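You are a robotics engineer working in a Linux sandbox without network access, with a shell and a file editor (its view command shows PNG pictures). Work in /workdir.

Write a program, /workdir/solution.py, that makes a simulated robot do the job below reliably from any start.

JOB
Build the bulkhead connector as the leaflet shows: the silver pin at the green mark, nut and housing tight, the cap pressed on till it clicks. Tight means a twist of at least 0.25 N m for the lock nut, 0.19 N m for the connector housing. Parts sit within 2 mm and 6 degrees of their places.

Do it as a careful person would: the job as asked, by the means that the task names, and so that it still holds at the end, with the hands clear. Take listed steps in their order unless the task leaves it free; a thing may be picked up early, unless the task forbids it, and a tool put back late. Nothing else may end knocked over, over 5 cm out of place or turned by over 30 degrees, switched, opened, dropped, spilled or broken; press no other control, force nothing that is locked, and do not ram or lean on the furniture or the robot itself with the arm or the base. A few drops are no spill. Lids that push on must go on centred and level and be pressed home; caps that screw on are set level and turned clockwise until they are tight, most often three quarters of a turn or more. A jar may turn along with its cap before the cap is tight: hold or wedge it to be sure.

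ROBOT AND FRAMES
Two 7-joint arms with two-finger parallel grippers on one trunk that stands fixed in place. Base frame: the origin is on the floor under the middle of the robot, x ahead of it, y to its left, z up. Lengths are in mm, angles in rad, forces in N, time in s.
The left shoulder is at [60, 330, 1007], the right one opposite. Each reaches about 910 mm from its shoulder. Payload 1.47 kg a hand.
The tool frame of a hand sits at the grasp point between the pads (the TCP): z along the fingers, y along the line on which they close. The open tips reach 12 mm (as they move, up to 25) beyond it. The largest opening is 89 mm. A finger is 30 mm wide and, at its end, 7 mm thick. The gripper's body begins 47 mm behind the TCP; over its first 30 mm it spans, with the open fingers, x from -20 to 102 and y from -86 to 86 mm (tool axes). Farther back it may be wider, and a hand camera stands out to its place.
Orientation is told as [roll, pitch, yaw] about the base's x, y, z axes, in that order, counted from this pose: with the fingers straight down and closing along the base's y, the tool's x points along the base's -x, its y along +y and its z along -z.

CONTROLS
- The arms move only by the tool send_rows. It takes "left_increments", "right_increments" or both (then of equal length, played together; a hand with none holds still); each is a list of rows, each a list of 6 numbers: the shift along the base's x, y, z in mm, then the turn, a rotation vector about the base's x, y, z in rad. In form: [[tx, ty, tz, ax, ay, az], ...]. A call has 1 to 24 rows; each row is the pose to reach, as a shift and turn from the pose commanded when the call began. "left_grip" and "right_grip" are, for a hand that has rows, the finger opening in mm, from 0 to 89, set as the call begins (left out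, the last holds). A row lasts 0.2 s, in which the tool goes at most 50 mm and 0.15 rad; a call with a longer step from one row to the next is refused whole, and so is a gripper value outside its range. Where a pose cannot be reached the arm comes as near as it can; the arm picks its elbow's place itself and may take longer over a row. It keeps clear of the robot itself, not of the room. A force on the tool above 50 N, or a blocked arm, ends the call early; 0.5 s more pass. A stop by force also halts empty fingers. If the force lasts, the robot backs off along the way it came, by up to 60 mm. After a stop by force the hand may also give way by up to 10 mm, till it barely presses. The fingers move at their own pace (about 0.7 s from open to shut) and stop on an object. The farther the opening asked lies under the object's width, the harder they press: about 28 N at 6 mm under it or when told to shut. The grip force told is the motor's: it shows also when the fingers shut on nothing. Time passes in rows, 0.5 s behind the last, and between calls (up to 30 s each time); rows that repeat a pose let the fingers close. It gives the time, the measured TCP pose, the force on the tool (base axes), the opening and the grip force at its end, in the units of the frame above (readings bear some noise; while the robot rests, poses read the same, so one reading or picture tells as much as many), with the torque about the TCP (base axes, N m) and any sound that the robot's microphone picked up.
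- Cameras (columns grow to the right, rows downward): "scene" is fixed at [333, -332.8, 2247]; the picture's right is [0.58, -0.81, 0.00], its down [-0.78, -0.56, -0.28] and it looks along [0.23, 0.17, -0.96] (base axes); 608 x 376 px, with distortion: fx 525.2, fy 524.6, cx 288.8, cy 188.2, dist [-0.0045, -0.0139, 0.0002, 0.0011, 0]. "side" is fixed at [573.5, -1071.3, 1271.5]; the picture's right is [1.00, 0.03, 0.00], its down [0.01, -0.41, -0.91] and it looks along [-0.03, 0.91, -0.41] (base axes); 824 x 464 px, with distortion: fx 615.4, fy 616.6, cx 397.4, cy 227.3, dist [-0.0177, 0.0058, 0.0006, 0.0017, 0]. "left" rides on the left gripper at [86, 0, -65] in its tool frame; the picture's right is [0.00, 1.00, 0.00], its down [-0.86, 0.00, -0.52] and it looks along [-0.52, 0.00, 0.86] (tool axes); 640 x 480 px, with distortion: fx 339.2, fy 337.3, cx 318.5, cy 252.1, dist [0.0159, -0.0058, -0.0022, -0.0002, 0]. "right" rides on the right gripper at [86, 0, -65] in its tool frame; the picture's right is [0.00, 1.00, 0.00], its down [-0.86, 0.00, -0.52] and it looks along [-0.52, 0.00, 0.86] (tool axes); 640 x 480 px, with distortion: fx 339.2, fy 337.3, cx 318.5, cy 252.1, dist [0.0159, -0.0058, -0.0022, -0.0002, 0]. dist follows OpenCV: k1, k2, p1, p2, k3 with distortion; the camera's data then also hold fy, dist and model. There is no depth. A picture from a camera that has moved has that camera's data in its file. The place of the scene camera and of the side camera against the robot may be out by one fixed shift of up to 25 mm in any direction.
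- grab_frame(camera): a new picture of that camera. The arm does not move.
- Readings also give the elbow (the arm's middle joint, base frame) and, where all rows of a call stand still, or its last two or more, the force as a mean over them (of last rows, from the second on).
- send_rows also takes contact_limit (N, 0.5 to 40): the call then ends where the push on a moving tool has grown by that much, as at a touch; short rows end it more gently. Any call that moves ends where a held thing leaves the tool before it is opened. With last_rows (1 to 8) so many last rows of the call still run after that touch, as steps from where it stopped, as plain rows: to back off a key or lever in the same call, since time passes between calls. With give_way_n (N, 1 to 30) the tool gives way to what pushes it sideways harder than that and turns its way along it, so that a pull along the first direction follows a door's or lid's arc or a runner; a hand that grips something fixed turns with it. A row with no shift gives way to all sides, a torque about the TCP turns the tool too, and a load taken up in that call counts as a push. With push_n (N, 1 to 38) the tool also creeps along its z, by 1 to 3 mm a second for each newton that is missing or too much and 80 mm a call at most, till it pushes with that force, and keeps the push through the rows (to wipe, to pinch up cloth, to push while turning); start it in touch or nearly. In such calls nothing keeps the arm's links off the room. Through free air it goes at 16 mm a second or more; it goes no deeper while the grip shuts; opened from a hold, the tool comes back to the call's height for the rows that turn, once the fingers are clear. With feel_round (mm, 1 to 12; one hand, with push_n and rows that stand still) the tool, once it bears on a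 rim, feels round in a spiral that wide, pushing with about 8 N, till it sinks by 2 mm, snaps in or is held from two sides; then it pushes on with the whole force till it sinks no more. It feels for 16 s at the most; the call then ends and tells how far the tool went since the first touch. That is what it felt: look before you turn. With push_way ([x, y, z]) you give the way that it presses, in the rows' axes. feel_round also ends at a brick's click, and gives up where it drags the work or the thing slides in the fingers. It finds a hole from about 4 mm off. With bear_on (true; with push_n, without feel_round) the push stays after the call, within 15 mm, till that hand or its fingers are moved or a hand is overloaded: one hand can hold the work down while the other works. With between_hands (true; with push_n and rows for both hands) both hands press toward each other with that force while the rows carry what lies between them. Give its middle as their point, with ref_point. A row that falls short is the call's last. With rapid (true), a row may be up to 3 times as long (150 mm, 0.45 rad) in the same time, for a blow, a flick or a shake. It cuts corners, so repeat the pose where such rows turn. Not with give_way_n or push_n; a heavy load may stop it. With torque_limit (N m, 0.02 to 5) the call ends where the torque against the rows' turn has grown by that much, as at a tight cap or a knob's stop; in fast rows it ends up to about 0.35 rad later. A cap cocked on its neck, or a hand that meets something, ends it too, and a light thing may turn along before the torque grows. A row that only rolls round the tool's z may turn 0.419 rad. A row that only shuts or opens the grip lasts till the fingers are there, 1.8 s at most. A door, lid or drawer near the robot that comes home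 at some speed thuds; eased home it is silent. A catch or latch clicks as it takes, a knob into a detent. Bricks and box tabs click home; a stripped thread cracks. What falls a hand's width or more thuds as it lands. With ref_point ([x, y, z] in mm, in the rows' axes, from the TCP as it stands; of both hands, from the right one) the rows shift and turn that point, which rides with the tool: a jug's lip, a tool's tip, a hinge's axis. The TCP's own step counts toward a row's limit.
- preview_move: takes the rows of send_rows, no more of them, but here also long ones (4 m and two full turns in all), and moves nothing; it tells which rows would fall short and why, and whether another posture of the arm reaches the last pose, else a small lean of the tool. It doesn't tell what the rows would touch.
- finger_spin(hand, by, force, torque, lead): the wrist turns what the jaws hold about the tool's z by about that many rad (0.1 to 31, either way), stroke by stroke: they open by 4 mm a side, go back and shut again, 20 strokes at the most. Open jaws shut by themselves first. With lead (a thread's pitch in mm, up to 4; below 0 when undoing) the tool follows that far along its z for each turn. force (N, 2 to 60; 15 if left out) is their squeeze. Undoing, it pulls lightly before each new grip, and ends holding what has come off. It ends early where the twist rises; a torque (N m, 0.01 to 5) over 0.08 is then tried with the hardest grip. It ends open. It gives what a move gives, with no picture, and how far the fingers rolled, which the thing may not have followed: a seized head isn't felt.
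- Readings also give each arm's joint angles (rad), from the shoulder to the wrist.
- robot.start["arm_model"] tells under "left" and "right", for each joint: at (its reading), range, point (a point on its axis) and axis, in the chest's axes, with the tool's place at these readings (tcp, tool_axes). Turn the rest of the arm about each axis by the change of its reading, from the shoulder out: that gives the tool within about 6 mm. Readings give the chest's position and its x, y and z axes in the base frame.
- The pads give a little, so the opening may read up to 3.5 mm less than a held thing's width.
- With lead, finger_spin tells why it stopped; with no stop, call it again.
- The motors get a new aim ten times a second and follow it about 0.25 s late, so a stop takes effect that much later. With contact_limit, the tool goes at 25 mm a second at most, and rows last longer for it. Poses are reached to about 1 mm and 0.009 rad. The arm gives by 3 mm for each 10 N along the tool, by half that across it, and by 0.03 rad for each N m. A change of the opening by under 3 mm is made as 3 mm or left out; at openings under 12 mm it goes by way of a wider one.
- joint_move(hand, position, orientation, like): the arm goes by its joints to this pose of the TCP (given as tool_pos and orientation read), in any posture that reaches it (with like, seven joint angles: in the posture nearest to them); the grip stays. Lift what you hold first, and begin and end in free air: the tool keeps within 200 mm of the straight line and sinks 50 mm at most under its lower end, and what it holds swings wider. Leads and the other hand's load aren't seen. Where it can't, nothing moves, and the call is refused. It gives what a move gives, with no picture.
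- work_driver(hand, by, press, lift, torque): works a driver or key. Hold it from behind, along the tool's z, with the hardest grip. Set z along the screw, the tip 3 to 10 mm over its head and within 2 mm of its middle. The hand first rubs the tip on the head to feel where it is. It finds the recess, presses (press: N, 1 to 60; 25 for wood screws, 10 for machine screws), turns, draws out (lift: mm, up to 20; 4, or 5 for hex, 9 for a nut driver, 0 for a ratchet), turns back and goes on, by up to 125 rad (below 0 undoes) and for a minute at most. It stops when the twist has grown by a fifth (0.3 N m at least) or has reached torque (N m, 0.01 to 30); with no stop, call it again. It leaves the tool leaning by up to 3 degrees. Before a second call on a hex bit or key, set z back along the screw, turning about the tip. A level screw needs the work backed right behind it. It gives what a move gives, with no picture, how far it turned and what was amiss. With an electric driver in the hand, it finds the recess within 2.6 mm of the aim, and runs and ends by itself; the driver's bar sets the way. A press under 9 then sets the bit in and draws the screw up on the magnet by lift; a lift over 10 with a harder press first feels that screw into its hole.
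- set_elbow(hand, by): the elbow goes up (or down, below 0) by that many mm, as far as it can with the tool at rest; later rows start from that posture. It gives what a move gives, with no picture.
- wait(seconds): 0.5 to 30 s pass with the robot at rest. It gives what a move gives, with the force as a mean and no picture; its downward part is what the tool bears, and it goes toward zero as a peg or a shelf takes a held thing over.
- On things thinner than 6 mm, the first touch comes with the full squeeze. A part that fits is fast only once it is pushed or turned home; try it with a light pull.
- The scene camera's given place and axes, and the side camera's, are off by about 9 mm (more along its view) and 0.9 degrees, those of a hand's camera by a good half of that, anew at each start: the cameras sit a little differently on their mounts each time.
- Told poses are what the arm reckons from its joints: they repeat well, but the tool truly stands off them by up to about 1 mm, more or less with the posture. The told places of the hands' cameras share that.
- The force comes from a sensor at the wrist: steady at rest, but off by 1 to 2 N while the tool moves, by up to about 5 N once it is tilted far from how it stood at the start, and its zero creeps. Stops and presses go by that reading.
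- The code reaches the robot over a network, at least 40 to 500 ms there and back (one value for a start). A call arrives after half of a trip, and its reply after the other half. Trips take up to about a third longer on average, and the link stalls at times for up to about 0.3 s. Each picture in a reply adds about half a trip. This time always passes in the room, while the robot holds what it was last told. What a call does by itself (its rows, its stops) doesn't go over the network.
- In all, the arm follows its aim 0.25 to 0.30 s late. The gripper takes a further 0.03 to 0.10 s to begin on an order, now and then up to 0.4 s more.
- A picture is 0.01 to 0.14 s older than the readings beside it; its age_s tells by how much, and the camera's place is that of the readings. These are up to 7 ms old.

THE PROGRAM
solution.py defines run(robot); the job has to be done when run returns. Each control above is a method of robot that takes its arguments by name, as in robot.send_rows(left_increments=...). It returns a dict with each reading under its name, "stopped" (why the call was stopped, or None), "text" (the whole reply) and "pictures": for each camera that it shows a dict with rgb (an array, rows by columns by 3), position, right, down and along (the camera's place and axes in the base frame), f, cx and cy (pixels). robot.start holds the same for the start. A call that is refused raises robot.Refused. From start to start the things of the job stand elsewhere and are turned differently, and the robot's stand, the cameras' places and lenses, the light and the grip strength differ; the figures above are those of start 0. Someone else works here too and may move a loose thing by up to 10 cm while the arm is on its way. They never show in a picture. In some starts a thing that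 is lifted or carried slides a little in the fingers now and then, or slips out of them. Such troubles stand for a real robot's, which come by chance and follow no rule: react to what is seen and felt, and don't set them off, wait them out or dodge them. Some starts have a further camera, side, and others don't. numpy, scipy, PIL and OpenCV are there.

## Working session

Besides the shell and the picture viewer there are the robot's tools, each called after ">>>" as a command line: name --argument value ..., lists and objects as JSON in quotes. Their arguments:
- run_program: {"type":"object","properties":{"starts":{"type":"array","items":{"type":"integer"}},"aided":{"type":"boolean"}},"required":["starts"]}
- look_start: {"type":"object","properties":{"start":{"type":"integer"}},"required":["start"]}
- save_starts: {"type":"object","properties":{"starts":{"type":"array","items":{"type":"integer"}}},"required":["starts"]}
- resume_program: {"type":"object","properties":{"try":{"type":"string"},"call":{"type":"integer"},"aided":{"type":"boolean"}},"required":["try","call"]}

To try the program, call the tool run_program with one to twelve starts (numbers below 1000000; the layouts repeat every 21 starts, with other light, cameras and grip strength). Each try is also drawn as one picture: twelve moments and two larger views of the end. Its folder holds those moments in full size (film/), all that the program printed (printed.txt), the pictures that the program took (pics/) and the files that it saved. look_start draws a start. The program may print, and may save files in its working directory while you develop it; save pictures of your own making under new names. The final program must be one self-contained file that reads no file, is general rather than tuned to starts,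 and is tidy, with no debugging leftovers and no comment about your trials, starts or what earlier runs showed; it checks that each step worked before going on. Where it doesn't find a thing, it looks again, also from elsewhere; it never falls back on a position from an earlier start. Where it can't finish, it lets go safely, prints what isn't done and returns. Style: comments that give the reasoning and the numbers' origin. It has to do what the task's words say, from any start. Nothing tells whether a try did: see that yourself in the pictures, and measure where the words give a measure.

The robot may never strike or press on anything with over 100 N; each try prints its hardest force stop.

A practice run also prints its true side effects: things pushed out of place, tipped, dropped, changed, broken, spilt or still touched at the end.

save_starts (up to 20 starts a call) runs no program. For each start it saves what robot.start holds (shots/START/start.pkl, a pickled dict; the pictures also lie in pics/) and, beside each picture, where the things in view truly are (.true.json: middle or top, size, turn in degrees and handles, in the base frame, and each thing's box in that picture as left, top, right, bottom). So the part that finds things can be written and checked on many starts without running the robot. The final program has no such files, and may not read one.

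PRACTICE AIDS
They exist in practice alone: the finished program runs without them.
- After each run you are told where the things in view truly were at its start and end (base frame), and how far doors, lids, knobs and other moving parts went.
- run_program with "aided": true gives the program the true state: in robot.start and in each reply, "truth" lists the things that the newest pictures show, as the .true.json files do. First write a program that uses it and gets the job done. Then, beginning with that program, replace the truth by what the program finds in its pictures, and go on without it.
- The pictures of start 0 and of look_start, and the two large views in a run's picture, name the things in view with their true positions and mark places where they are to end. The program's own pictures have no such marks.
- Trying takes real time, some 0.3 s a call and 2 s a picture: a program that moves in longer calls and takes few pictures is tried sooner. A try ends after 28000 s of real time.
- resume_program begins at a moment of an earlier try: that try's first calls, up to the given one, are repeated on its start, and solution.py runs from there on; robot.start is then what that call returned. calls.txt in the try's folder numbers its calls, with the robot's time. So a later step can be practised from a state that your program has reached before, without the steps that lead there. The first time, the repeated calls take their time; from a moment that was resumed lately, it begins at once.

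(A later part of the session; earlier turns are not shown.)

>>> run_program --starts '[140,141,142,143,144,145,146,147,148,149,150,151]' --aided true

```text
start 140: the program ran to its end; ended at 983 s after 399 calls; force stops 0; side effects: none; picture: runs/050_start140/film.png
truly, at the start (base frame, mm): flange gasket middle [665.0, 170.0, 756.0], turned -90.0 degrees; lower insert middle [561.0, 18.0, 755.0], turned -9.0 degrees; earth pin middle [685.0, -185.0, 787.0], turned -90.0 degrees; contact pin middle [685.0, -221.0, 785.0], turned -90.0 degrees; contact pin middle [645.0, -149.0, 785.0], turned -90.0 degrees; contact pin middle [645.0, -185.0, 785.0], turned -90.0 degrees; contact pin middle [645.0, -221.0, 785.0], turned -90.0 degrees; contact pin middle [685.0, -149.0, 785.0], turned -90.0 degrees; seal disc middle [779.0, 66.0, 744.0], turned 53.0 degrees; upper insert middle [742.0, 237.0, 747.0], turned -90.0 degrees; coding ring middle [885.0, -168.0, 745.0], turned -41.0 degrees; lock nut middle [596.0, 339.0, 745.0], turned -39.0 degrees; connector housing middle [763.0, -92.0, 770.0], turned -43.0 degrees; dust cap middle [678.0, -309.0, 747.0], turned 106.0 degrees; connector shell middle [665.0, 0.0, 763.0], turned -90.0 degrees
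truly, at the end (base frame, mm): flange gasket middle [665.0, 0.0, 766.0], turned -90.0 degrees; lower insert middle [666.0, 1.0, 779.0], turned -91.0 degrees; earth pin middle [665.0, -12.0, 790.0], turned -89.0 degrees; contact pin middle [676.0, 7.0, 788.0], turned -60.0 degrees; contact pin middle [654.0, -5.0, 788.0], turned -58.0 degrees; contact pin middle [665.0, 13.0, 788.0], turned -93.0 degrees; contact pin middle [676.0, -6.0, 788.0], turned -62.0 degrees; contact pin middle [654.0, 7.0, 788.0], turned -43.0 degrees; seal disc middle [665.0, 1.0, 800.0], turned 29.0 degrees; upper insert middle [665.0, 0.0, 811.0], turned -91.0 degrees; coding ring middle [665.0, 0.0, 819.0], turned -77.0 degrees; lock nut middle [665.0, 0.0, 772.0], turned -120.0 degrees; connector housing middle [665.0, 0.0, 808.0], turned -22.0 degrees; dust cap middle [665.0, 0.0, 835.0], turned 78.0 degrees
the cap is not where it was; looking again

start 141: the program ran to its end; ended at 923 s after 396 calls; force stops 0; side effects: none; picture: runs/050_start141/film.png
truly, at the start (base frame, mm): flange gasket middle [667.0, 221.0, 756.0], turned -96.0 degrees; lower insert middle [547.0, 290.0, 755.0], turned -18.0 degrees; earth pin middle [685.0, -135.0, 787.0], turned -90.0 degrees; contact pin middle [685.0, -171.0, 785.0], turned -90.0 degrees; contact pin middle [645.0, -99.0, 785.0], turned -90.0 degrees; contact pin middle [645.0, -135.0, 785.0], turned -90.0 degrees; contact pin middle [645.0, -171.0, 785.0], turned -90.0 degrees; contact pin middle [685.0, -99.0, 785.0], turned -90.0 degrees; seal disc middle [763.0, 41.0, 744.0], turned -123.0 degrees; upper insert middle [554.0, 79.0, 747.0], turned -143.0 degrees; coding ring middle [789.0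, -223.0, 745.0], turned -21.0 degrees; lock nut middle [631.0, 419.0, 745.0], turned 115.0 degrees; connector housing middle [760.0, -52.0, 770.0], turned -64.0 degrees; dust cap middle [616.0, -282.0, 747.0], turned -117.0 degrees; connector shell middle [665.0, 50.0, 763.0], turned -90.0 degrees
truly, at the end (base frame, mm): flange gasket middle [666.0, 50.0, 766.0], turned -96.0 degrees; lower insert middle [666.0, 50.0, 779.0], turned -91.0 degrees; earth pin middle [664.0, 37.0, 790.0], turned -91.0 degrees; contact pin middle [675.0, 43.0, 788.0], turned -46.0 degrees; contact pin middle [654.0, 56.0, 788.0], turned -76.0 degrees; contact pin middle [665.0, 62.0, 788.0], turned -45.0 degrees; contact pin middle [675.0, 55.0, 788.0], turned -76.0 degrees; contact pin middle [654.0, 43.0, 788.0], turned -76.0 degrees; seal disc middle [665.0, 50.0, 800.0], turned -91.0 degrees; upper insert middle [664.0, 50.0, 811.0], turned -151.0 degrees; coding ring middle [665.0, 50.0, 819.0], turned 6.0 degrees; lock nut middle [665.0, 50.0, 772.0], turned 38.0 degrees; connector housing middle [665.0, 50.0, 808.0], turned -51.0 degrees; dust cap middle [665.0, 50.0, 835.0], turned -50.0 degrees; harness clip middle [1029.0, -496.0, 752.0], turned -20.0 degrees

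start 142: the program ran to its end; ended at 935 s after 394 calls; force stops 0; side effects: none; picture: runs/050_start142/film.png
truly, at the start (base frame, mm): flange gasket middle [665.0, 170.0, 756.0], turned -90.0 degrees; lower insert middle [562.0, 339.0, 755.0], turned 175.0 degrees; earth pin middle [685.0, -185.0, 787.0], turned -90.0 degrees; contact pin middle [685.0, -221.0, 785.0], turned -90.0 degrees; contact pin middle [645.0, -149.0, 785.0], turned -90.0 degrees; contact pin middle [645.0, -185.0, 785.0], turned -90.0 degrees; contact pin middle [645.0, -221.0, 785.0], turned -90.0 degrees; contact pin middle [685.0, -149.0, 785.0], turned -90.0 degrees; seal disc middle [759.0, 208.0, 744.0], turned -157.0 degrees; upper insert middle [737.0, 80.0, 747.0], turned 156.0 degrees; coding ring middle [566.0, -228.0, 745.0], turned -157.0 degrees; lock nut middle [681.0, 298.0, 745.0], turned 82.0 degrees; connector housing middle [746.0, -89.0, 770.0], turned -174.0 degrees; dust cap middle [782.0, -271.0, 747.0], turned 61.0 degrees; connector shell middle [665.0, 0.0, 763.0], turned -90.0 degrees
truly, at the end (base frame, mm): flange gasket middle [665.0, 0.0, 766.0], turned -89.0 degrees; lower insert middle [666.0, 1.0, 779.0], turned -91.0 degrees; earth pin middle [665.0, -12.0, 790.0], turned -93.0 degrees; contact pin middle [676.0, 7.0, 788.0], turned -61.0 degrees; contact pin middle [654.0, -5.0, 788.0], turned -55.0 degrees; contact pin middle [665.0, 13.0, 788.0], turned -93.0 degrees; contact pin middle [675.0, -6.0, 788.0], turned -63.0 degrees; contact pin middle [654.0, 7.0, 788.0], turned -47.0 degrees; seal disc middle [665.0, 1.0, 800.0], turned -151.0 degrees; upper insert middle [665.0, 1.0, 811.0], turned 88.0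 degrees; coding ring middle [665.0, 1.0, 819.0], turned 176.0 degrees; lock nut middle [665.0, 0.0, 772.0], turned 20.0 degrees; connector housing middle [665.0, 0.0, 808.0], turned -132.0 degrees; dust cap middle [665.0, 0.0, 835.0], turned 84.0 degrees

start 143: the program ran to its end; ended at 1098 s after 474 calls; force stops 0; side effects: bk ring on the floor; picture: runs/050_start143/film.png
truly, at the start (base frame, mm): flange gasket middle [665.0, 170.0, 756.0], turned -90.0 degrees; lower insert middle [558.0, 227.0, 755.0], turned 96.0 degrees; earth pin middle [685.0, -185.0, 787.0], turned -90.0 degrees; contact pin middle [685.0, -221.0, 785.0], turned -90.0 degrees; contact pin middle [645.0, -149.0, 785.0], turned -90.0 degrees; contact pin middle [645.0, -185.0, 785.0], turned -90.0 degrees; contact pin middle [645.0, -221.0, 785.0], turned -90.0 degrees; contact pin middle [685.0, -149.0, 785.0], turned -90.0 degrees; seal disc middle [572.0, -60.0, 744.0], turned -118.0 degrees; upper insert middle [753.0, 183.0, 747.0], turned 18.0 degrees; coding ring middle [871.0, -284.0, 745.0], turned 154.0 degrees; lock nut middle [577.0, 135.0, 745.0], turned -153.0 degrees; connector housing middle [784.0, -29.0, 770.0], turned -103.0 degrees; dust cap middle [731.0, -416.0, 747.0], turned -109.0 degrees
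truly, at the end (base frame, mm): flange gasket middle [665.0, 0.0, 766.0], turned -90.0 degrees; lower insert middle [666.0, 0.0, 779.0], turned -89.0 degrees; earth pin middle [665.0, -12.0, 790.0], turned -89.0 degrees; contact pin middle [676.0, 6.0, 788.0], turned -59.0 degrees; contact pin middle [654.0, -6.0, 788.0], turned -56.0 degrees; contact pin middle [665.0, 12.0, 788.0], turned -89.0 degrees; contact pin middle [676.0, -6.0, 788.0], turned -62.0 degrees; contact pin middle [654.0, 6.0, 788.0], turned -44.0 degrees; seal disc middle [665.0, 0.0, 800.0], turned -150.0 degrees; upper insert middle [665.0, 0.0, 811.0], turned 30.0 degrees; coding ring middle [-809.0, -3832.0, 28.0], turned -114.0 degrees; lock nut middle [665.0, 0.0, 772.0], turned -176.0 degrees; connector housing middle [665.0, 0.0, 808.0], turned -52.0 degrees; dust cap middle [731.0, -416.0, 747.0], turned -109.0 degrees
the lower insert is not where it was; looking again
the coding ring slipped out of the fingers; looking again
Stopped: the coding ring does not sit in its place. Not done: coding ring, cap.

start 144: the program ran to its end; ended at 1048 s after 400 calls; force stops 0; side effects: none; picture: runs/050_start144/film.png
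truly, at the start (base frame, mm): flange gasket middle [665.0, 170.0, 756.0], turned -90.0 degrees; lower insert middle [553.0, -73.0, 755.0], turned 76.0 degrees; earth pin middle [685.0, -185.0, 787.0], turned -90.0 degrees; contact pin middle [685.0, -221.0, 785.0], turned -90.0 degrees; contact pin middle [645.0, -149.0, 785.0], turned -90.0 degrees; contact pin middle [645.0, -185.0, 785.0], turned -90.0 degrees; contact pin middle [645.0, -221.0, 785.0], turned -90.0 degrees; contact pin middle [685.0, -149.0, 785.0], turned -90.0 degrees; seal disc middle [595.0, 286.0, 744.0], turned 72.0 degrees; upper insert middle [753.0, 155.0, 747.0], turned -1.0 degrees; coding ring middle [836.0, -324.0, 745.0], turned 28.0 degrees; lock nut middle [675.0, 279.0, 745.0], turned -119.0 degrees; connector housing middle [828.0, 84.0, 770.0], turned 34.0 degrees; dust cap middle [767.0, -219.0, 747.0], turned -120.0 degrees; connector shell middle [665.0, 0.0, 763.0], turned -90.0 degrees
truly, at the end (base frame, mm): flange gasket middle [665.0, 0.0, 766.0], turned -88.0 degrees; lower insert middle [666.0, 0.0, 779.0], turned -91.0 degrees; earth pin middle [665.0, -13.0, 790.0], turned -90.0 degrees; contact pin middle [676.0, 6.0, 788.0], turned -63.0 degrees; contact pin middle [654.0, -6.0, 788.0], turned -62.0 degrees; contact pin middle [666.0, 13.0, 788.0], turned -90.0 degrees; contact pin middle [676.0, -6.0, 788.0], turned -61.0 degrees; contact pin middle [655.0, 6.0, 788.0], turned -41.0 degrees; seal disc middle [665.0, 0.0, 800.0], turned 29.0 degrees; upper insert middle [665.0, 0.0, 811.0], turned -31.0 degrees; coding ring middle [666.0, 0.0, 819.0], turned 52.0 degrees; lock nut middle [665.0, 0.0, 772.0], turned -180.0 degrees; connector housing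 middle [665.0, 0.0, 808.0], turned 69.0 degrees; dust cap middle [665.0, 1.0, 836.0], turned -97.0 degrees

start 145: the program ran to its end; ended at 1251 s after 559 calls; force stops 0; side effects: none; picture: runs/050_start145/film.png
truly, at the start (base frame, mm): flange gasket middle [665.0, 270.0, 756.0], turned -90.0 degrees; lower insert middle [803.0, 274.0, 755.0], turned -130.0 degrees; earth pin middle [685.0, -85.0, 787.0], turned -90.0 degrees; contact pin middle [685.0, -121.0, 785.0], turned -90.0 degrees; contact pin middle [645.0, -49.0, 785.0], turned -90.0 degrees; contact pin middle [645.0, -85.0, 785.0], turned -90.0 degrees; contact pin middle [645.0, -121.0, 785.0], turned -90.0 degrees; contact pin middle [685.0, -49.0, 785.0], turned -90.0 degrees; seal disc middle [723.0, 396.0, 744.0], turned 143.0 degrees; upper insert middle [566.0, 265.0, 747.0], turned -149.0 degrees; coding ring middle [577.0, 36.0, 745.0], turned -8.0 degrees; lock nut middle [612.0, 398.0, 745.0], turned 76.0 degrees; connector housing middle [804.0, 20.0, 770.0], turned -73.0 degrees; dust cap middle [830.0, -136.0, 747.0], turned 7.0 degrees
truly, at the end (base frame, mm): flange gasket middle [665.0, 99.0, 766.0], turned 159.0 degrees; lower insert middle [666.0, 100.0, 779.0], turned -90.0 degrees; earth pin middle [665.0, 88.0, 790.0], turned -89.0 degrees; contact pin middle [676.0, 94.0, 788.0], turned -47.0 degrees; contact pin middle [654.0, 107.0, 788.0], turned -76.0 degrees; contact pin middle [665.0, 113.0, 788.0], turned -46.0 degrees; contact pin middle [676.0, 106.0, 788.0], turned -76.0 degrees; contact pin middle [654.0, 94.0, 788.0], turned -93.0 degrees; seal disc middle [665.0, 100.0, 800.0], turned 90.0 degrees; upper insert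 middle [665.0, 100.0, 811.0], turned -90.0 degrees; coding ring middle [666.0, 100.0, 819.0], turned 33.0 degrees; lock nut middle [665.0, 100.0, 772.0], turned 5.0 degrees; connector housing middle [665.0, 100.0, 808.0], turned -20.0 degrees; dust cap middle [665.0, 100.0, 836.0], turned 27.0 degrees; connector shell middle [665.0, 100.0, 763.0], turned -90.0 degrees; harness clip middle [1029.0, -446.0, 752.0], turned -20.0 degrees
the lower insert is not where it was; looking again

start 146: the program ran to its end; ended at 916 s after 408 calls; force stops 0; side effects: none; picture: runs/050_start146/film.png
truly, at the start (base frame, mm): flange gasket middle [665.0, 70.0, 756.0], turned -90.0 degrees; lower insert middle [894.0, 84.0, 755.0], turned -4.0 degrees; earth pin middle [685.0, -285.0, 787.0], turned -90.0 degrees; contact pin middle [685.0, -321.0, 785.0], turned -90.0 degrees; contact pin middle [645.0, -249.0, 785.0], turned -90.0 degrees; contact pin middle [645.0, -285.0, 785.0], turned -90.0 degrees; contact pin middle [645.0, -321.0, 785.0], turned -90.0 degrees; contact pin middle [685.0, -249.0, 785.0], turned -90.0 degrees; seal disc middle [790.0, -43.0, 744.0], turned 123.0 degrees; upper insert middle [748.0, 260.0, 747.0], turned -128.0 degrees; coding ring middle [567.0, -203.0, 745.0], turned 12.0 degrees; lock nut middle [590.0, 171.0, 745.0], turned 28.0 degrees; connector housing middle [783.0, -229.0, 770.0], turned -66.0 degrees; dust cap middle [729.0, -392.0, 747.0], turned -49.0 degrees; connector shell middle [665.0, -100.0, 763.0], turned -90.0 degrees
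truly, at the end (base frame, mm): flange gasket middle [665.0, -100.0, 766.0], turned -112.0 degrees; lower insert middle [666.0, -100.0, 779.0], turned -90.0 degrees; earth pin middle [665.0, -113.0, 790.0], turned -88.0 degrees; contact pin middle [676.0, -94.0, 788.0], turned -54.0 degrees; contact pin middle [654.0, -107.0, 788.0], turned -59.0 degrees; contact pin middle [665.0, -88.0, 788.0], turned -63.0 degrees; contact pin middle [676.0, -107.0, 788.0], turned -43.0 degrees; contact pin middle [654.0, -94.0, 788.0], turned -26.0 degrees; seal disc middle [665.0, -101.0, 800.0], turned 150.0 degrees; upper insert middle [665.0, -100.0, 811.0], turned -151.0 degrees; coding ring middle [665.0, -100.0, 819.0], turned 68.0 degrees; lock nut middle [665.0, -100.0, 772.0], turned -3.0 degrees; connector housing middle [665.0, -100.0, 808.0], turned -43.0 degrees; dust cap middle [665.0, -100.0, 836.0], turned -23.0 degrees; connector leaflet middle [966.0, -218.0, 873.0], turned -90.0 degrees; connector shell middle [665.0, -100.0, 763.0], turned -91.0 degrees
the upper insert is not where it was; looking again

start 147: the program ran to its end; ended at 989 s after 397 calls; force stops 0; side effects: none; picture: runs/050_start147/film.png
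truly, at the start (base frame, mm): flange gasket middle [665.0, 170.0, 756.0], turned -90.0 degrees; lower insert middle [575.0, -86.0, 755.0], turned -26.0 degrees; earth pin middle [685.0, -185.0, 787.0], turned -90.0 degrees; contact pin middle [685.0, -221.0, 785.0], turned -90.0 degrees; contact pin middle [645.0, -149.0, 785.0], turned -90.0 degrees; contact pin middle [645.0, -185.0, 785.0], turned -90.0 degrees; contact pin middle [645.0, -221.0, 785.0], turned -90.0 degrees; contact pin middle [685.0, -149.0, 785.0], turned -90.0 degrees; seal disc middle [792.0, 49.0, 744.0], turned -162.0 degrees; upper insert middle [577.0, 45.0, 747.0], turned 46.0 degrees; coding ring middle [763.0, -415.0, 745.0], turned -46.0 degrees; lock nut middle [762.0, 369.0, 745.0], turned 20.0 degrees; connector housing middle [805.0, -127.0, 770.0], turned -54.0 degrees; dust cap middle [731.0, -304.0, 747.0], turned 42.0 degrees; connector shell middle [665.0, 0.0, 763.0], turned -90.0 degrees
truly, at the end (base frame, mm): flange gasket middle [665.0, 0.0, 766.0], turned -89.0 degrees; lower insert middle [666.0, 0.0, 779.0], turned -89.0 degrees; earth pin middle [665.0, -12.0, 790.0], turned -87.0 degrees; contact pin middle [675.0, 7.0, 788.0], turned -58.0 degrees; contact pin middle [654.0, -6.0, 788.0], turned -60.0 degrees; contact pin middle [665.0, 13.0, 788.0], turned -89.0 degrees; contact pin middle [676.0, -6.0, 788.0], turned -58.0 degrees; contact pin middle [654.0, 7.0, 788.0], turned -40.0 degrees; seal disc middle [665.0, 1.0, 800.0], turned -150.0 degrees; upper insert middle [665.0, 1.0, 811.0], turned 90.0 degrees; coding ring middle [665.0, 0.0, 819.0], turned -13.0 degrees; lock nut middle [665.0, 0.0, 772.0], turned -20.0 degrees; connector housing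 middle [665.0, 0.0, 808.0], turned 8.0 degrees; dust cap middle [666.0, 0.0, 836.0], turned 66.0 degrees

start 148: the program ran to its end; ended at 940 s after 404 calls; force stops 0; side effects: none; picture: runs/050_start148/film.png
truly, at the start (base frame, mm): flange gasket middle [665.0, 170.0, 756.0], turned -90.0 degrees; lower insert middle [779.0, -163.0, 755.0], turned -126.0 degrees; earth pin middle [685.0, -185.0, 787.0], turned -90.0 degrees; contact pin middle [685.0, -221.0, 785.0], turned -90.0 degrees; contact pin middle [645.0, -149.0, 785.0], turned -90.0 degrees; contact pin middle [645.0, -185.0, 785.0], turned -90.0 degrees; contact pin middle [645.0, -221.0, 785.0], turned -90.0 degrees; contact pin middle [685.0, -149.0, 785.0], turned -90.0 degrees; seal disc middle [760.0, 288.0, 744.0], turned 100.0 degrees; upper insert middle [550.0, 60.0, 747.0], turned -60.0 degrees; coding ring middle [548.0, -124.0, 745.0], turned -133.0 degrees; lock nut middle [633.0, 273.0, 745.0], turned -5.0 degrees; connector housing middle [844.0, -8.0, 770.0], turned -170.0 degrees; dust cap middle [676.0, -301.0, 747.0], turned -96.0 degrees
truly, at the end (base frame, mm): flange gasket middle [665.0, 0.0, 766.0], turned -88.0 degrees; lower insert middle [666.0, 0.0, 779.0], turned -91.0 degrees; earth pin middle [664.0, -12.0, 790.0], turned -91.0 degrees; contact pin middle [675.0, 6.0, 788.0], turned -61.0 degrees; contact pin middle [654.0, -6.0, 788.0], turned -60.0 degrees; contact pin middle [665.0, 13.0, 788.0], turned -91.0 degrees; contact pin middle [675.0, -6.0, 788.0], turned -60.0 degrees; contact pin middle [654.0, 7.0, 788.0], turned -41.0 degrees; seal disc middle [665.0, 0.0, 800.0], turned 90.0 degrees; upper insert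 middle [665.0, 0.0, 811.0], turned -90.0 degrees; coding ring middle [665.0, 0.0, 819.0], turned -129.0 degrees; lock nut middle [665.0, 0.0, 772.0], turned -16.0 degrees; connector housing middle [665.0, 0.0, 808.0], turned -105.0 degrees; dust cap middle [665.0, 0.0, 835.0], turned -103.0 degrees
the lock nut is not where it was; looking again
the coding ring slipped out of the fingers; looking again

start 149: the program ran to its end; ended at 1021 s after 402 calls; force stops 0; side effects: none; picture: runs/050_start149/film.png
truly, at the start (base frame, mm): flange gasket middle [665.0, 170.0, 756.0], turned -90.0 degrees; lower insert middle [661.0, 269.0, 755.0], turned -149.0 degrees; earth pin middle [685.0, -185.0, 787.0], turned -90.0 degrees; contact pin middle [685.0, -221.0, 785.0], turned -90.0 degrees; contact pin middle [645.0, -149.0, 785.0], turned -90.0 degrees; contact pin middle [645.0, -185.0, 785.0], turned -90.0 degrees; contact pin middle [645.0, -221.0, 785.0], turned -90.0 degrees; contact pin middle [685.0, -149.0, 785.0], turned -90.0 degrees; seal disc middle [747.0, 210.0, 744.0], turned 74.0 degrees; upper insert middle [579.0, 253.0, 747.0], turned -136.0 degrees; coding ring middle [798.0, -296.0, 745.0], turned 86.0 degrees; lock nut middle [552.0, 137.0, 745.0], turned 102.0 degrees; connector housing middle [780.0, -156.0, 770.0], turned 58.0 degrees; dust cap middle [569.0, -272.0, 747.0], turned 55.0 degrees; connector shell middle [665.0, 0.0, 763.0], turned -90.0 degrees
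truly, at the end (base frame, mm): flange gasket middle [665.0, 0.0, 766.0], turned -91.0 degrees; lower insert middle [666.0, 1.0, 779.0], turned -91.0 degrees; earth pin middle [665.0, -12.0, 790.0], turned -82.0 degrees; contact pin middle [676.0, -6.0, 788.0], turned -31.0 degrees; contact pin middle [654.0, 7.0, 788.0], turned -75.0 degrees; contact pin middle [665.0, 13.0, 788.0], turned -89.0 degrees; contact pin middle [676.0, 7.0, 788.0], turned -91.0 degrees; contact pin middle [654.0, -5.0, 788.0], turned -64.0 degrees; seal disc middle [665.0, 0.0, 800.0], turned 29.0 degrees; upper insert middle [665.0, 0.0, 811.0], turned -91.0 degrees; coding ring middle [666.0, 0.0, 819.0], turned 109.0 degrees; lock nut middle [665.0, 0.0, 772.0], turned 79.0 degrees; connector housing middle [665.0, 0.0, 808.0], turned 80.0 degrees; dust cap middle [665.0, 0.0, 836.0], turned 28.0 degrees

start 150: the program ran to its end; ended at 1044 s after 404 calls; force stops 0; side effects: none; picture: runs/050_start150/film.png
truly, at the start (base frame, mm): flange gasket middle [665.0, 170.0, 756.0], turned -90.0 degrees; lower insert middle [718.0, 298.0, 755.0], turned 21.0 degrees; earth pin middle [685.0, -185.0, 787.0], turned -90.0 degrees; contact pin middle [685.0, -221.0, 785.0], turned -90.0 degrees; contact pin middle [645.0, -149.0, 785.0], turned -90.0 degrees; contact pin middle [645.0, -185.0, 785.0], turned -90.0 degrees; contact pin middle [645.0, -221.0, 785.0], turned -90.0 degrees; contact pin middle [685.0, -149.0, 785.0], turned -90.0 degrees; seal disc middle [564.0, 43.0, 744.0], turned 153.0 degrees; upper insert middle [707.0, 96.0, 747.0], turned -152.0 degrees; coding ring middle [799.0, -182.0, 745.0], turned -84.0 degrees; lock nut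 middle [562.0, 253.0, 745.0], turned -35.0 degrees; connector housing middle [807.0, 20.0, 770.0], turned -111.0 degrees; dust cap middle [694.0, -354.0, 747.0], turned -5.0 degrees; connector shell middle [665.0, 0.0, 763.0], turned -90.0 degrees
truly, at the end (base frame, mm): flange gasket middle [665.0, 0.0, 766.0], turned -141.0 degrees; lower insert middle [666.0, 1.0, 779.0], turned -91.0 degrees; earth pin middle [665.0, -12.0, 790.0], turned -88.0 degrees; contact pin middle [675.0, -6.0, 788.0], turned -28.0 degrees; contact pin middle [654.0, 7.0, 788.0], turned -69.0 degrees; contact pin middle [665.0, 13.0, 788.0], turned -91.0 degrees; contact pin middle [675.0, 7.0, 788.0], turned -90.0 degrees; contact pin middle [654.0, -5.0, 788.0], turned -74.0 degrees; seal disc middle [665.0, 1.0, 800.0], turned 149.0 degrees; upper insert middle [665.0, 1.0, 811.0], turned -91.0 degrees; coding ring middle [665.0, 0.0, 819.0], turned -73.0 degrees; lock nut middle [665.0, 0.0, 772.0], turned -16.0 degrees; connector housing middle [665.0, 0.0, 808.0], turned -68.0 degrees; dust cap middle [665.0, 0.0, 835.0], turned 48.0 degrees

start 151: the program ran to its end; ended at 944 s after 408 calls; force stops 0; side effects: none; picture: runs/050_start151/film.png
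truly, at the start (base frame, mm): flange gasket middle [660.0, 171.0, 756.0], turned -89.0 degrees; lower insert middle [773.0, 36.0, 755.0], turned 72.0 degrees; earth pin middle [685.0, -185.0, 787.0], turned -90.0 degrees; contact pin middle [685.0, -221.0, 785.0], turned -90.0 degrees; contact pin middle [645.0, -149.0, 785.0], turned -90.0 degrees; contact pin middle [645.0, -185.0, 785.0], turned -90.0 degrees; contact pin middle [645.0, -221.0, 785.0], turned -90.0 degrees; contact pin middle [685.0, -149.0, 785.0], turned -90.0 degrees; seal disc middle [593.0, 364.0, 744.0], turned -142.0 degrees; upper insert middle [770.0, 236.0, 747.0], turned 140.0 degrees; coding ring middle [565.0, -120.0, 745.0], turned 17.0 degrees; lock nut middle [574.0, 174.0, 745.0], turned -61.0 degrees; connector housing middle [775.0, -174.0, 770.0], turned 172.0 degrees; dust cap middle [610.0, -408.0, 747.0], turned -126.0 degrees; connector shell middle [665.0, 0.0, 763.0], turned -90.0 degrees
truly, at the end (base frame, mm): flange gasket middle [665.0, 0.0, 766.0], turned -89.0 degrees; lower insert middle [666.0, 0.0, 779.0], turned -91.0 degrees; earth pin middle [665.0, -12.0, 790.0], turned -90.0 degrees; contact pin middle [676.0, 7.0, 788.0], turned -61.0 degrees; contact pin middle [654.0, -6.0, 788.0], turned -57.0 degrees; contact pin middle [665.0, 13.0, 788.0], turned -92.0 degrees; contact pin middle [676.0, -6.0, 788.0], turned -61.0 degrees; contact pin middle [654.0, 7.0, 788.0], turned -41.0 degrees; seal disc middle [665.0, 1.0, 800.0], turned -151.0 degrees; upper insert middle [665.0, 1.0, 811.0], turned 90.0 degrees; coding ring middle [665.0, 0.0, 819.0], turned 33.0 degrees; lock nut middle [665.0, 0.0, 772.0], turned -74.0 degrees; connector housing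 middle [665.0, 0.0, 808.0], turned -166.0 degrees; dust cap middle [665.0, 0.0, 835.0], turned -133.0 degrees
```

```bash
cd /workdir; for s in 143 148; do sed -n '/STEP ring/,/SEEK/p' runs/050_start$s/log.txt | cut -c1-220 | head -24; echo; done; grep -E "SEEK|find_fallen|^ take |set_down|PRINT|holes|STEP|^X" runs/050_start145/log.txt | cut -c1-200 | head -40
```

```text
STEP ring call 362 cpu 23
 take coding ring right h5 lean 31 -> h69 lean 31 gap 7 [ 870.8 -283.5  740. ] yaw 0.0 tilt 0.0 to [664.5  -0.3 814. ] cost 2.8 spare 28 125
  look v055_ring_take call 365
  resight [ 870.  -284.6  740. ] yaw -0.0 tilt 0.0 [0.89] err [-1.  -0.6  0. ] dyaw 0.0 truetilt 0
    r lower t878 n5 [ 866.7 -284.9  768.3] e [-0.1 -0.   0.5] h5 F [0.9 0.3 0.3] Mz -0.03 w 69.8 0.1 
    r grip t880 n1 [ 865.9 -284.7  768.3] e [-0.8  0.2  0. ] h5 F [1.2 0.3 0.4] Mz -0.03 w 54.7 16.4 
    r glide t886 n15 [683.  -30.3 877.8] e [ 20.  -26.1  -0.5] h63 F [ 0.3 -0.4  0.1] Mz 0.03 w 47.9 0.0 ['stopped in row 12 (right hand): the held thing left the tool; the commanded pose is now the measured one']
PRINT the coding ring slipped out of the fingers; looking again
    r glide t888 n8 [683.2 -30.8 947.8] e [ 0.2 -0.5  0. ] h62 F [ 0.1 -0.5  0. ] Mz 0.03 w 47.9 0.1 ['heard: thud, thud']
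  look v056_ring_look_at call 373
  look v057_ring_seek_fallen call 376
  look v058_ring_seek_fallen call 378
  look v059_ring_seek_fallen call 381
  look v060_ring_seek_fallen call 383
  find_fallen -0.49 4 [ 511.1 -461.4  768.8] tilt 117
  look v061_ring_look_at call 386
  look v062_ring_look_at call 388
  look v063_ring_look_at call 391
  look v064_ring_look_at call 393
  look v065_ring_look_at call 395
  look v066_ring_look_at call 397
  look v067_ring_look_at call 399
  look v068_ring_look_at call 401
  look v069_ring_look_at call 404

STEP ring call 352 cpu 23
 take coding ring left h-45 lean 19 -> h-29 lean 19 gap 7 [ 548.  -124.4  740. ] yaw 0.0 tilt 0.0 to [664.9   0.8 814. ] cost 0.0 spare 135 112
  look v054_ring_take call 355
  resight [ 548.6 -123.9  740. ] yaw -0.0 tilt 0.0 [0.82] err [0.6 0.1 0. ] dyaw 0.0 truetilt 0
    l lower t841 n5 [ 547.9 -122.9  768. ] e [ 0.3 -0.1  1.1] h-45 F [0.4 0.3 0.4] Mz -0.01 w 69.8 0.0 
    l grip t843 n1 [ 548.  -122.9  767. ] e [ 0.1  0.  -1. ] h-45 F [0.3 0.1 0.4] Mz 0.0 w 55.0 26.9 
    l glide t845 n9 [ 547.3 -122.9  873.8] e [-0.7  0.  -3.2] h-45 F [0.5 0.6 0.3] Mz -0.01 w 48.0 0.1 ['stopped in row 8 (left hand): the held thing left the tool; the commanded pose is now the measured one']
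PRINT the coding ring slipped out of the fingers; looking again
  look v055_ring_look_at call 364
  SEEK coding ring trust True True fallen False [ 525.5 -149.8  740. ] yaw 0.0 tilt 0.0 axis h22 err [-0.5  0.2  0. ] dyaw 0.0 truetilt 0 cpu 0

STEP survey call 0 cpu 0
STEP gasket call 36 cpu 16
 take gasket left h-25 lean 19 -> h-21 lean 19 gap 4 [666.9 271.3 754. ] yaw -0.0 tilt 0.0 to [665.2  99.8 785.2] cost 0.9 spare 173 150
STEP nut call 66 cpu 17
 take lock nut left h45 lean 19 -> h-21 lean 19 gap 7 [613.3 399.4 740. ] yaw -0.0 tilt 0.0 to [665.7 100.1 776. ] cost 0.3 spare 225 153
STEP lower_insert call 317 cpu 18
 take lower insert left h-35 lean 19 -> h5 lean 19 gap 7 [804.  275.9 740. ] yaw -129.9 tilt 0.0 to [666.7 100.2 768. ] cost 0.3 spare 49 149
PRINT the lower insert is not where it was; looking again
  SEEK lower insert trust True True fallen False [805.8 360.8 740. ] yaw -129.8 tilt 0.0 axis h-82 err [2.5 1.1 0.5] dyaw 0.2 truetilt 0 cpu 0
 take lower insert left h-25 lean 19 -> h15 lean 19 gap 7 [805.8 360.8 740. ] yaw -129.8 tilt 0.0 to [666.7 100.2 768. ] cost 0.4 spare 51 141
STEP pins call 336 cpu 20
 take silver pin left h-5 lean 19 -> h-1 lean 19 gap 7 [685.1 -85.2 745. ] yaw 0.0 tilt 0.0 to [665.7  88.1 780. ] cost 0.6 spare 46 146
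  holes ['silver pin', None, None, None, None, None]
 take gold pin right h25 lean 19 -> h29 lean 19 gap 7 [685.  -49.2 745. ] yaw 0.0 tilt 0.0 to [655.   94.6 780. ] cost 0.0 spare 122 73
  holes ['silver pin', None, None, None, None, 'gold pin']
 take gold pin left h-45 lean 19 -> h-31 lean 19 gap 7 [645.  -49.2 745. ] yaw 0.0 tilt 0.0 to [653.7 106.5 780. ] cost 0.1 spare 108 168
  holes ['silver pin', None, None, None, 'gold pin', 'gold pin']
 take gold pin left h-45 lean 19 -> h-1 lean 19 gap 7 [645.1 -85.2 745. ] yaw 0.0 tilt 0.0 to [666.1 112.9 780. ] cost 0.1 spare 88 155
  holes ['silver pin', None, None, 'gold pin', 'gold pin', 'gold pin']
 take gold pin right h15 lean 19 -> h59 lean 19 gap 7 [ 685.2 -121.2  745. ] yaw 0.0 tilt 0.0 to [676.2  94.1 780. ] cost 0.5 spare 148 48
  holes ['silver pin', 'gold pin', None, 'gold pin', 'gold pin', 'gold pin']
 take gold pin right h15 lean 19 -> h29 lean 19 gap 7 [ 645.2 -121.2  745. ] yaw 0.0 tilt 0.0 to [675.3 106.1 780. ] cost 0.2 spare 185 50
  holes ['silver pin', 'gold pin', 'gold pin', 'gold pin', 'gold pin', 'gold pin']
STEP seal call 437 cpu 22
 take seal disc left h18 lean 19 -> h-36 lean 19 gap 7 [724.8 396.7 740. ] yaw 22.8 tilt 0.0 to [664.4  99.9 795. ] cost 0.1 spare 131 152
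STEP upper_insert call 455 cpu 23
 take upper insert left h-54 lean 19 -> h4 lean 19 gap 7 [568.5 266.1 740. ] yaw -29.0 tilt 0.0 to [665.8 100.3 804. ] cost 0.6 spare 265 150
STEP housing call 470 cpu 23
 take housing left h-25 lean 31 -> h19 lean 31 gap 7 [806.5  20.  740. ] yaw 0.0 tilt 0.0 to [666.2 100.4 784. ] cost 1.6 spare 41 171
STEP ring call 529 cpu 24
 take coding ring right h-5 lean 19 -> h35 lean 19 gap 7 [580.   37.1 740. ] yaw -0.0 tilt 0.0 to [666.5 100.1 814. ] cost 0.3 spare 146 57
STEP cap call 548 cpu 25
 take cap right h15 lean 25 -> h35 lean 25 gap 7 [ 831.7 -136.1  740. ] yaw -0.0 tilt 0.0 to [666.5 100.3 829. ] cost 1.4 spare 29 82
```

```bash
cd /workdir; sed -n '/STEP nut/,/STEP lower/p' runs/050_start145/log.txt | cut -c1-170 | sed -n '1,60p;150,175p'; sed -n '/STEP nut/,/STEP lower/p' runs/050_start145/log.txt | tail -22 | cut -c1-170
```

```text
STEP nut call 66 cpu 17
 take lock nut left h45 lean 19 -> h-21 lean 19 gap 7 [613.3 399.4 740. ] yaw -0.0 tilt 0.0 to [665.7 100.1 776. ] cost 0.3 spare 225 153
  look v019_nut_take call 68
  resight [612.8 398.5 740. ] yaw -0.0 tilt 0.0 [0.78] err [ 0.8  0.5 -0.5] dyaw 0.0 truetilt 0
    l lower t185 n5 [613.1 398.  766.3] e [ 0.5 -0.3 -0.3] h45 F [-0.1 -0.1  1.3] Mz 0.0 w 71.3 0.1 
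    l grip t187 n1 [613.1 398.1 767.7] e [0.  0.1 1.4] h45 F [-0.4  0.2  3.8] Mz -0.01 w 57.2 19.3 
  look v020_nut_insert call 74
  inhand lock nut moved [0. 0. 0.] [0. 0. 0.] [0.63, 0.48] | before err [1.1 0.  0.8] dyaw 0.0 truetilt 0 | after err [1.1 0.  0.8] dyaw 0.0 truetilt 0
  anchor [666.5 100.1 740. ] yaw -0.0 tilt 0.0 | shell [-0.2 -0.2  0. ] yaw -0.0 tilt 0.0 [([665.0, 100.0], -90.0)] [0.97, 1.0]
    l lower t201 n16 [666.2 100.3 804. ] e [0.1 0.4 1.8] h-21 F [-2.   0.3  4.2] Mz 0.05 w 57.2 19.0 
    l grip t202 n1 [665.3  99.8 802. ] e [-0.9 -0.5 -2. ] h-21 F [-0.3  0.1  1.2] Mz -0.01 w 67.1 0.0 
  look v021_nut_look_at call 80
  anchor [666.6 100.2 740. ] yaw 0.0 tilt 0.0 | shell [0. 0. 0.] yaw 0.2 tilt 0.0 [([665.0, 100.0], -90.0)] [0.98, 0.98]
  inspect lock nut want 36 [ 0.4 -0.  36.6] yaw -0.0 tilt 0.6 [0.83] err [2.  0.2 1.1] dyaw 0.0 truetilt 0
    l lower t216 n5 [666.5 100.2 791.3] e [-0.2 -0.  -0.2] h100 F [0.5 0.  0.5] Mz 0.0 w 70.8 0.0 
    l grip t218 n1 [666.5 100.  791.7] e [ 0.  -0.2  0.4] h100 F [-0.6 -0.1  1.1] Mz 0.0 w 56.8 20.1 
    l tighten t222 n39 [666.1  99.8 791.5] e [-0.4 -0.2  1. ] h38 F [-0.7 -0.4  0.4] Mz -0.07 w 56.8 20.4 ['stopped in row 13 (left hand): the torque grew by the amount a
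    l bear t224 n3 [666.1  99.9 791.5] e [0.  0.1 0. ] h36 F [ 0.  -0.2  0.2] Mz 0.03 w 56.8 19.8 
    l bear t225 n3 [666.1  99.9 791.4] e [ 0.   0.  -0.1] h35 F [-0.2 -0.3  0.1] Mz 0.08 w 56.8 19.7 
    l bear t226 n3 [666.1  99.9 791.4] e [0. 0. 0.] h33 F [ 0.2 -0.2  0.3] Mz 0.09 w 56.8 20.0 
    l bear t228 n3 [666.   99.9 791.4] e [-0.1  0.   0. ] h32 F [0.4 0.2 0.1] Mz 0.09 w 56.8 19.7 
    l bear t229 n3 [666.   99.9 791.4] e [0. 0. 0.] h30 F [ 0.3 -0.2  0.1] Mz 0.12 w 56.8 19.8 
    l bear t231 n3 [666.   99.9 791.3] e [ 0.   0.  -0.1] h28 F [ 0.3 -0.3  0.4] Mz 0.08 w 56.8 19.6 
    l bear t232 n3 [666.   99.9 791.3] e [0. 0. 0.] h27 F [-0.2 -0.6  0.1] Mz 0.13 w 56.8 19.5 
    l bear t234 n3 [666.   99.9 791.3] e [0. 0. 0.] h25 F [-0.2 -0.3  0.1] Mz 0.14 w 56.8 19.7 
    l bear t235 n3 [666.   99.9 791.3] e [0. 0. 0.] h23 F [ 0.3 -0.3  0.4] Mz 0.13 w 56.8 20.7 
    l bear t236 n3 [666.   99.9 791.3] e [0. 0. 0.] h22 F [ 0.3 -0.1  0.3] Mz 0.18 w 56.8 20.0 
    l tighten t240 n25 [665.9 100.  791.7] e [-0.1  0.1  1.2] h-7 F [-0.1  0.1  0.6] Mz -0.14 w 56.8 19.8 ['stopped in row 6 (left hand): the torque grew by the amount as
    l bear t241 n3 [665.9 100.  791.6] e [ 0.   0.  -0.1] h-9 F [0.2 0.1 0.1] Mz 0.01 w 56.8 19.7 
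    l bear t242 n3 [665.9 100.  791.7] e [0.  0.  0.1] h-10 F [0.1 0.  0.4] Mz 0.22 w 56.8 19.8 
    l bear t244 n3 [665.9 100.  791.7] e [0. 0. 0.] h-12 F [ 0.2 -0.5  0.5] Mz 0.18 w 56.8 19.9 
    l bear t245 n3 [665.9 100.  791.7] e [0. 0. 0.] h-13 F [-0.1 -0.5  0.3] Mz 0.17 w 56.8 19.9 
    l bear t247 n3 [665.9 100.1 791.7] e [0.  0.1 0. ] h-15 F [ 0.3 -0.3  0.4] Mz 0.15 w 56.8 19.8 
    l bear t248 n3 [665.9 100.1 791.7] e [0. 0. 0.] h-17 F [0.4 0.1 0.5] Mz 0.13 w 56.8 19.9 
    l bear t250 n3 [665.9 100.1 791.7] e [0. 0. 0.] h-19 F [0.2 0.2 0.3] Mz 0.17 w 56.8 20.2 
    l bear t251 n3 [665.9 100.1 791.7] e [0. 0. 0.] h-20 F [ 0.4 -0.1  0.1] Mz 0.2 w 56.8 19.7 
    l bear t252 n3 [665.9 100.1 791.8] e [0.  0.  0.1] h-22 F [ 0.2 -0.2  0.7] Mz 0.2 w 56.8 19.7 
    l bear t254 n3 [665.9 100.1 791.8] e [0. 0. 0.] h-24 F [0.2 0.  0.5] Mz 0.18 w 56.8 20.2 
    l tighten t260 n18 [665.9 100.3 791.7] e [0.  0.2 0.4] h-121 F [-0.3  0.8  3.5] Mz 0.04 w 56.8 20.0 
    l grip t262 n1 [665.8 100.4 790.3] e [-0.1  0.1 -1.4] h-121 F [ 0.3 -0.1  0.5] Mz 0.0 w 70.8 0.1 
    l grip t276 n1 [666.2 100.1 792.1] e [0.4 0.  0.8] h99 F [-0.2  0.   1.5] Mz 0.0 w 57.2 20.0 
    l tighten t278 n39 [666.1 100.2 792.2] e [-0.1  0.1  1.3] h97 F [0.8 0.1 0.8] Mz -0.05 w 57.2 20.0 ['stopped in row 2 (left hand): the torque grew by the amount asked
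    l bear t279 n3 [666.1 100.2 792.2] e [0. 0. 0.] h95 F [0.7 0.  0.3] Mz 0.03 w 57.2 20.3 
    l bear t281 n3 [666.1 100.2 792.2] e [0. 0. 0.] h93 F [ 0.7 -0.4  0.5] Mz 0.05 w 57.2 20.1 
    l bear t282 n3 [666.1 100.2 792.2] e [0. 0. 0.] h92 F [ 0.4 -0.2  0.3] Mz 0.05 w 57.2 19.7 
    l bear t283 n3 [666.1 100.2 792.2] e [0. 0. 0.] h90 F [0.5 0.  0.2] Mz 0.04 w 57.2 20.0 
    l bear t285 n3 [666.1 100.2 792.2] e [0. 0. 0.] h88 F [0.7 0.1 0.3] Mz 0.05 w 57.2 19.5 
    l bear t286 n3 [666.1 100.2 792.2] e [0. 0. 0.] h86 F [0.4 0.2 0.5] Mz 0.06 w 57.2 20.0 
    l bear t288 n3 [666.2 100.2 792.2] e [0.1 0.  0. ] h85 F [0.4 0.2 0.5] Mz 0.06 w 57.2 19.4 
    l bear t289 n3 [666.2 100.2 792.2] e [0. 0. 0.] h83 F [ 0.1 -0.1  0.5] Mz 0.07 w 57.2 20.0 
    l bear t290 n3 [666.2 100.2 792.2] e [0. 0. 0.] h82 F [ 0.2 -0.2  0.6] Mz 0.07 w 57.2 19.7 
    l bear t292 n3 [666.2 100.3 792.1] e [ 0.   0.1 -0.1] h80 F [ 0.3 -0.1  0.3] Mz 0.08 w 57.2 19.9 
    l tighten t298 n36 [666.5 100.1 792.2] e [ 0.3 -0.2  1.2] h-4 F [0.3 0.6 1.1] Mz -0.05 w 57.2 19.4 ['stopped in row 17 (left hand): the torque grew by the amount aske
    l bear t299 n3 [666.5 100.1 792.2] e [0. 0. 0.] h-5 F [ 0.4 -0.1  0.5] Mz 0.01 w 57.2 19.5 
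    l bear t300 n3 [666.5 100.1 792.1] e [ 0.   0.  -0.1] h-7 F [0.6 0.1 0.1] Mz 0.04 w 57.2 19.9 
    l bear t302 n3 [666.5 100.1 792.1] e [0. 0. 0.] h-8 F [ 0.4 -0.3  0.4] Mz 0.03 w 57.2 20.3 
    l bear t303 n3 [666.5 100.1 792.1] e [0. 0. 0.] h-10 F [ 0.3 -0.3  0.5] Mz 0.04 w 57.2 19.9 
    l bear t305 n3 [666.5 100.1 792.1] e [0. 0. 0.] h-12 F [ 0.3 -0.3  0.3] Mz 0.04 w 57.2 19.7 
    l bear t306 n3 [666.5 100.1 792.1] e [0. 0. 0.] h-13 F [ 0.4 -0.1  0.2] Mz 0.04 w 57.2 19.5 
    l bear t308 n3 [666.5 100.1 792.1] e [0. 0. 0.] h-15 F [0.5 0.3 0.2] Mz 0.04 w 57.2 19.4 
    l bear t517 n3 [666.1 100.  791.8] e [0. 0. 0.] h78 F [0.4 0.1 0.5] Mz 0.09 w 57.2 19.9 
    l bear t519 n3 [666.1 100.  791.8] e [0. 0. 0.] h77 F [0.4 0.1 0.6] Mz 0.11 w 57.2 20.0 
    l bear t520 n3 [666.1 100.  791.7] e [ 0.   0.  -0.1] h75 F [0.4 0.1 0.3] Mz 0.13 w 57.2 19.7 
    l tighten t527 n35 [666.2 100.2 791.9] e [0.1 0.2 1.3] h-41 F [0.8 0.  0.9] Mz -0.12 w 57.6 19.8 ['stopped in row 22 (left hand): the torque grew by the amount asked;
    l bear t528 n3 [666.2 100.2 791.8] e [ 0.   0.  -0.1] h-42 F [-0.1 -0.1  0.4] Mz 0.01 w 57.2 19.8 
    l bear t530 n3 [666.2 100.2 791.7] e [ 0.   0.  -0.1] h-44 F [-0.1  0.   0.4] Mz 0.06 w 57.2 20.1 
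    l bear t531 n3 [666.1 100.1 791.7] e [-0.1 -0.1  0. ] h-46 F [0.1 0.3 0.5] Mz 0.05 w 57.2 19.9 
    l bear t532 n3 [666.1 100.1 791.6] e [ 0.   0.  -0.1] h-47 F [-0.2  0.5  0.2] Mz 0.06 w 57.2 20.1 
    l bear t534 n3 [666.1 100.1 791.7] e [0.  0.  0.1] h-49 F [-0.4  0.5  0.6] Mz 0.06 w 57.2 20.4 
    l bear t535 n3 [666.1 100.1 791.7] e [0. 0. 0.] h-51 F [-0.2  0.1  0.4] Mz 0.06 w 57.2 19.7 
    l bear t537 n3 [666.1 100.  791.6] e [ 0.  -0.1 -0.1] h-53 F [ 0.  -0.1  0.4] Mz 0.07 w 57.6 20.5 
    l bear t538 n3 [666.2 100.  791.7] e [0.1 0.  0.1] h-54 F [0.1 0.  0.7] Mz 0.09 w 57.6 19.5 
    l bear t540 n3 [666.2 100.  791.7] e [0. 0. 0.] h-56 F [0.  0.3 0.5] Mz 0.07 w 57.6 19.0 
    l bear t541 n3 [666.1 100.  791.6] e [-0.1  0.  -0.1] h-58 F [0.1 0.3 0.6] Mz 0.07 w 57.6 19.8 
    l tighten t543 n12 [666.1  99.9 791.4] e [ 0.  -0.1  0.1] h-82 F [-0.1  0.2  0.3] Mz -0.11 w 57.6 20.1 ['stopped in row 7 (left hand): the torque grew by the amount a
    l bear t545 n3 [666.1  99.9 791.3] e [ 0.   0.  -0.1] h-84 F [-0.2  0.4  0.5] Mz 0.04 w 57.6 20.1 
    l bear t546 n3 [666.1  99.9 791.3] e [0. 0. 0.] h-85 F [-0.4  0.5  0.4] Mz 0.14 w 57.6 19.6 
    l bear t548 n3 [666.   99.9 791.3] e [-0.1  0.   0. ] h-87 F [-0.3  0.5  0.5] Mz 0.13 w 57.6 20.3 
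    l bear t549 n3 [666.   99.9 791.2] e [ 0.   0.  -0.1] h-88 F [0.  0.7 0.7] Mz 0.11 w 57.6 20.6 
    l bear t550 n3 [666.  100.  791.2] e [0.  0.1 0. ] h-91 F [-0.2  0.2  0.6] Mz 0.09 w 57.6 19.7 
    l bear t552 n3 [665.9 100.1 791.3] e [-0.1  0.1  0.1] h-92 F [-0.4  0.1  0.8] Mz 0.09 w 57.6 19.9 
    l bear t553 n3 [666.1 100.1 791.4] e [0.2 0.  0.1] h-94 F [0.1 0.  0.3] Mz 0.08 w 57.2 20.0 
    l bear t555 n3 [666.  100.1 791.4] e [-0.1  0.   0. ] h-95 F [-0.2  0.5  0.6] Mz 0.13 w 57.2 19.8 
    l bear t556 n3 [666.  100.1 791.4] e [0. 0. 0.] h-97 F [-0.5  0.4  0.4] Mz 0.15 w 57.6 20.1 
    l bear t558 n3 [666.  100.1 791.4] e [0. 0. 0.] h-99 F [-0.1  0.4  1.1] Mz 0.11 w 57.6 19.7 
    l tighten t559 n4 [665.9  99.8 791.5] e [-0.1 -0.3  0.2] h-101 F [-0.5  0.6  0.7] Mz -0.12 w 57.6 20.3 ['stopped in row 2 (left hand): the torque grew by the amount a
    l bear t592 n3 [666.1 100.9 791.8] e [ 0.1  0.1 -0.1] h91 F [0.  0.7 0.6] Mz 0.02 w 57.6 19.7 
    l bear t593 n3 [666.  100.8 791.8] e [-0.1 -0.1  0. ] h89 F [0.  0.2 0.5] Mz 0.07 w 57.6 20.7 
    l bear t595 n3 [666.  100.8 791.8] e [0. 0. 0.] h87 F [0.  0.3 0.3] Mz 0.06 w 57.6 20.7 
    l bear t596 n3 [666.  100.8 791.7] e [ 0.   0.  -0.1] h86 F [0.  0.3 0.4] Mz 0.07 w 57.6 20.4 
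    l bear t597 n3 [666.  100.8 791.8] e [0.  0.  0.1] h84 F [0.2 0.6 0.3] Mz 0.06 w 57.6 20.0 
    l bear t599 n3 [666.1 100.8 791.8] e [0.1 0.  0. ] h83 F [0.3 0.4 0.5] Mz 0.03 w 57.6 20.4 
    l bear t600 n3 [666.1 100.8 791.8] e [0. 0. 0.] h81 F [0.  0.3 0.2] Mz 0.05 w 57.6 20.4 
    l bear t602 n3 [666.1 100.8 791.8] e [0. 0. 0.] h79 F [0.1 0.3 0.3] Mz 0.04 w 57.6 20.6 
    l bear t603 n3 [666.1 100.8 791.7] e [ 0.   0.  -0.1] h77 F [0.  0.2 0.4] Mz 0.05 w 57.6 19.4 
    l bear t604 n3 [666.2 100.9 791.7] e [0.1 0.1 0. ] h76 F [ 0.1 -0.1  0.3] Mz 0.04 w 57.6 20.1 
    l tighten t610 n35 [666.2  99.9 791.9] e [ 0.  -1.   1.3] h-25 F [ 1.1 -0.5  0.2] Mz -0.07 w 57.6 19.2 ['stopped in row 20 (left hand): the torque grew by the amount 
    l bear t612 n3 [666.2  99.9 791.9] e [0. 0. 0.] h-27 F [ 0.4 -0.6  0.5] Mz 0.1 w 57.6 19.9 
    l bear t613 n3 [666.2  99.9 791.9] e [0. 0. 0.] h-28 F [-0.1  0.2  0. ] Mz 0.18 w 57.6 19.5 
    l bear t615 n3 [666.2  99.9 791.9] e [0. 0. 0.] h-30 F [-0.2  0.4  0.4] Mz 0.24 w 57.6 19.7 
    l bear t616 n3 [666.2  99.9 791.9] e [0. 0. 0.] h-31 F [0.  0.2 0.4] Mz 0.27 w 57.6 20.3 
    l bear t618 n3 [666.2  99.9 791.9] e [0. 0. 0.] h-33 F [ 0.2 -0.1  0.5] Mz 0.3 w 57.6 20.3 
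    l bear t619 n3 [666.2  99.9 791.9] e [0. 0. 0.] h-35 F [-0.1  0.3  0.3] Mz 0.24 w 57.6 19.9 
    l bear t620 n3 [666.2  99.8 791.9] e [ 0.  -0.1  0. ] h-37 F [0.  0.  0.2] Mz 0.27 w 57.2 20.0 
    l bear t622 n3 [666.2  99.8 791.9] e [0. 0. 0.] h-38 F [-0.4  0.3  0.5] Mz 0.34 w 57.2 20.1 
    l bear t623 n3 [666.1  99.8 791.9] e [-0.1  0.   0. ] h-40 F [-0.2 -0.1  0.5] Mz 0.39 w 57.2 20.4 
    l grip t624 n1 [666.2  99.9 791.9] e [0.1 0.1 0. ] h-40 F [0.3 0.4 0.4] Mz -0.01 w 71.5 0.1 
STEP lower_insert call 317 cpu 18
```

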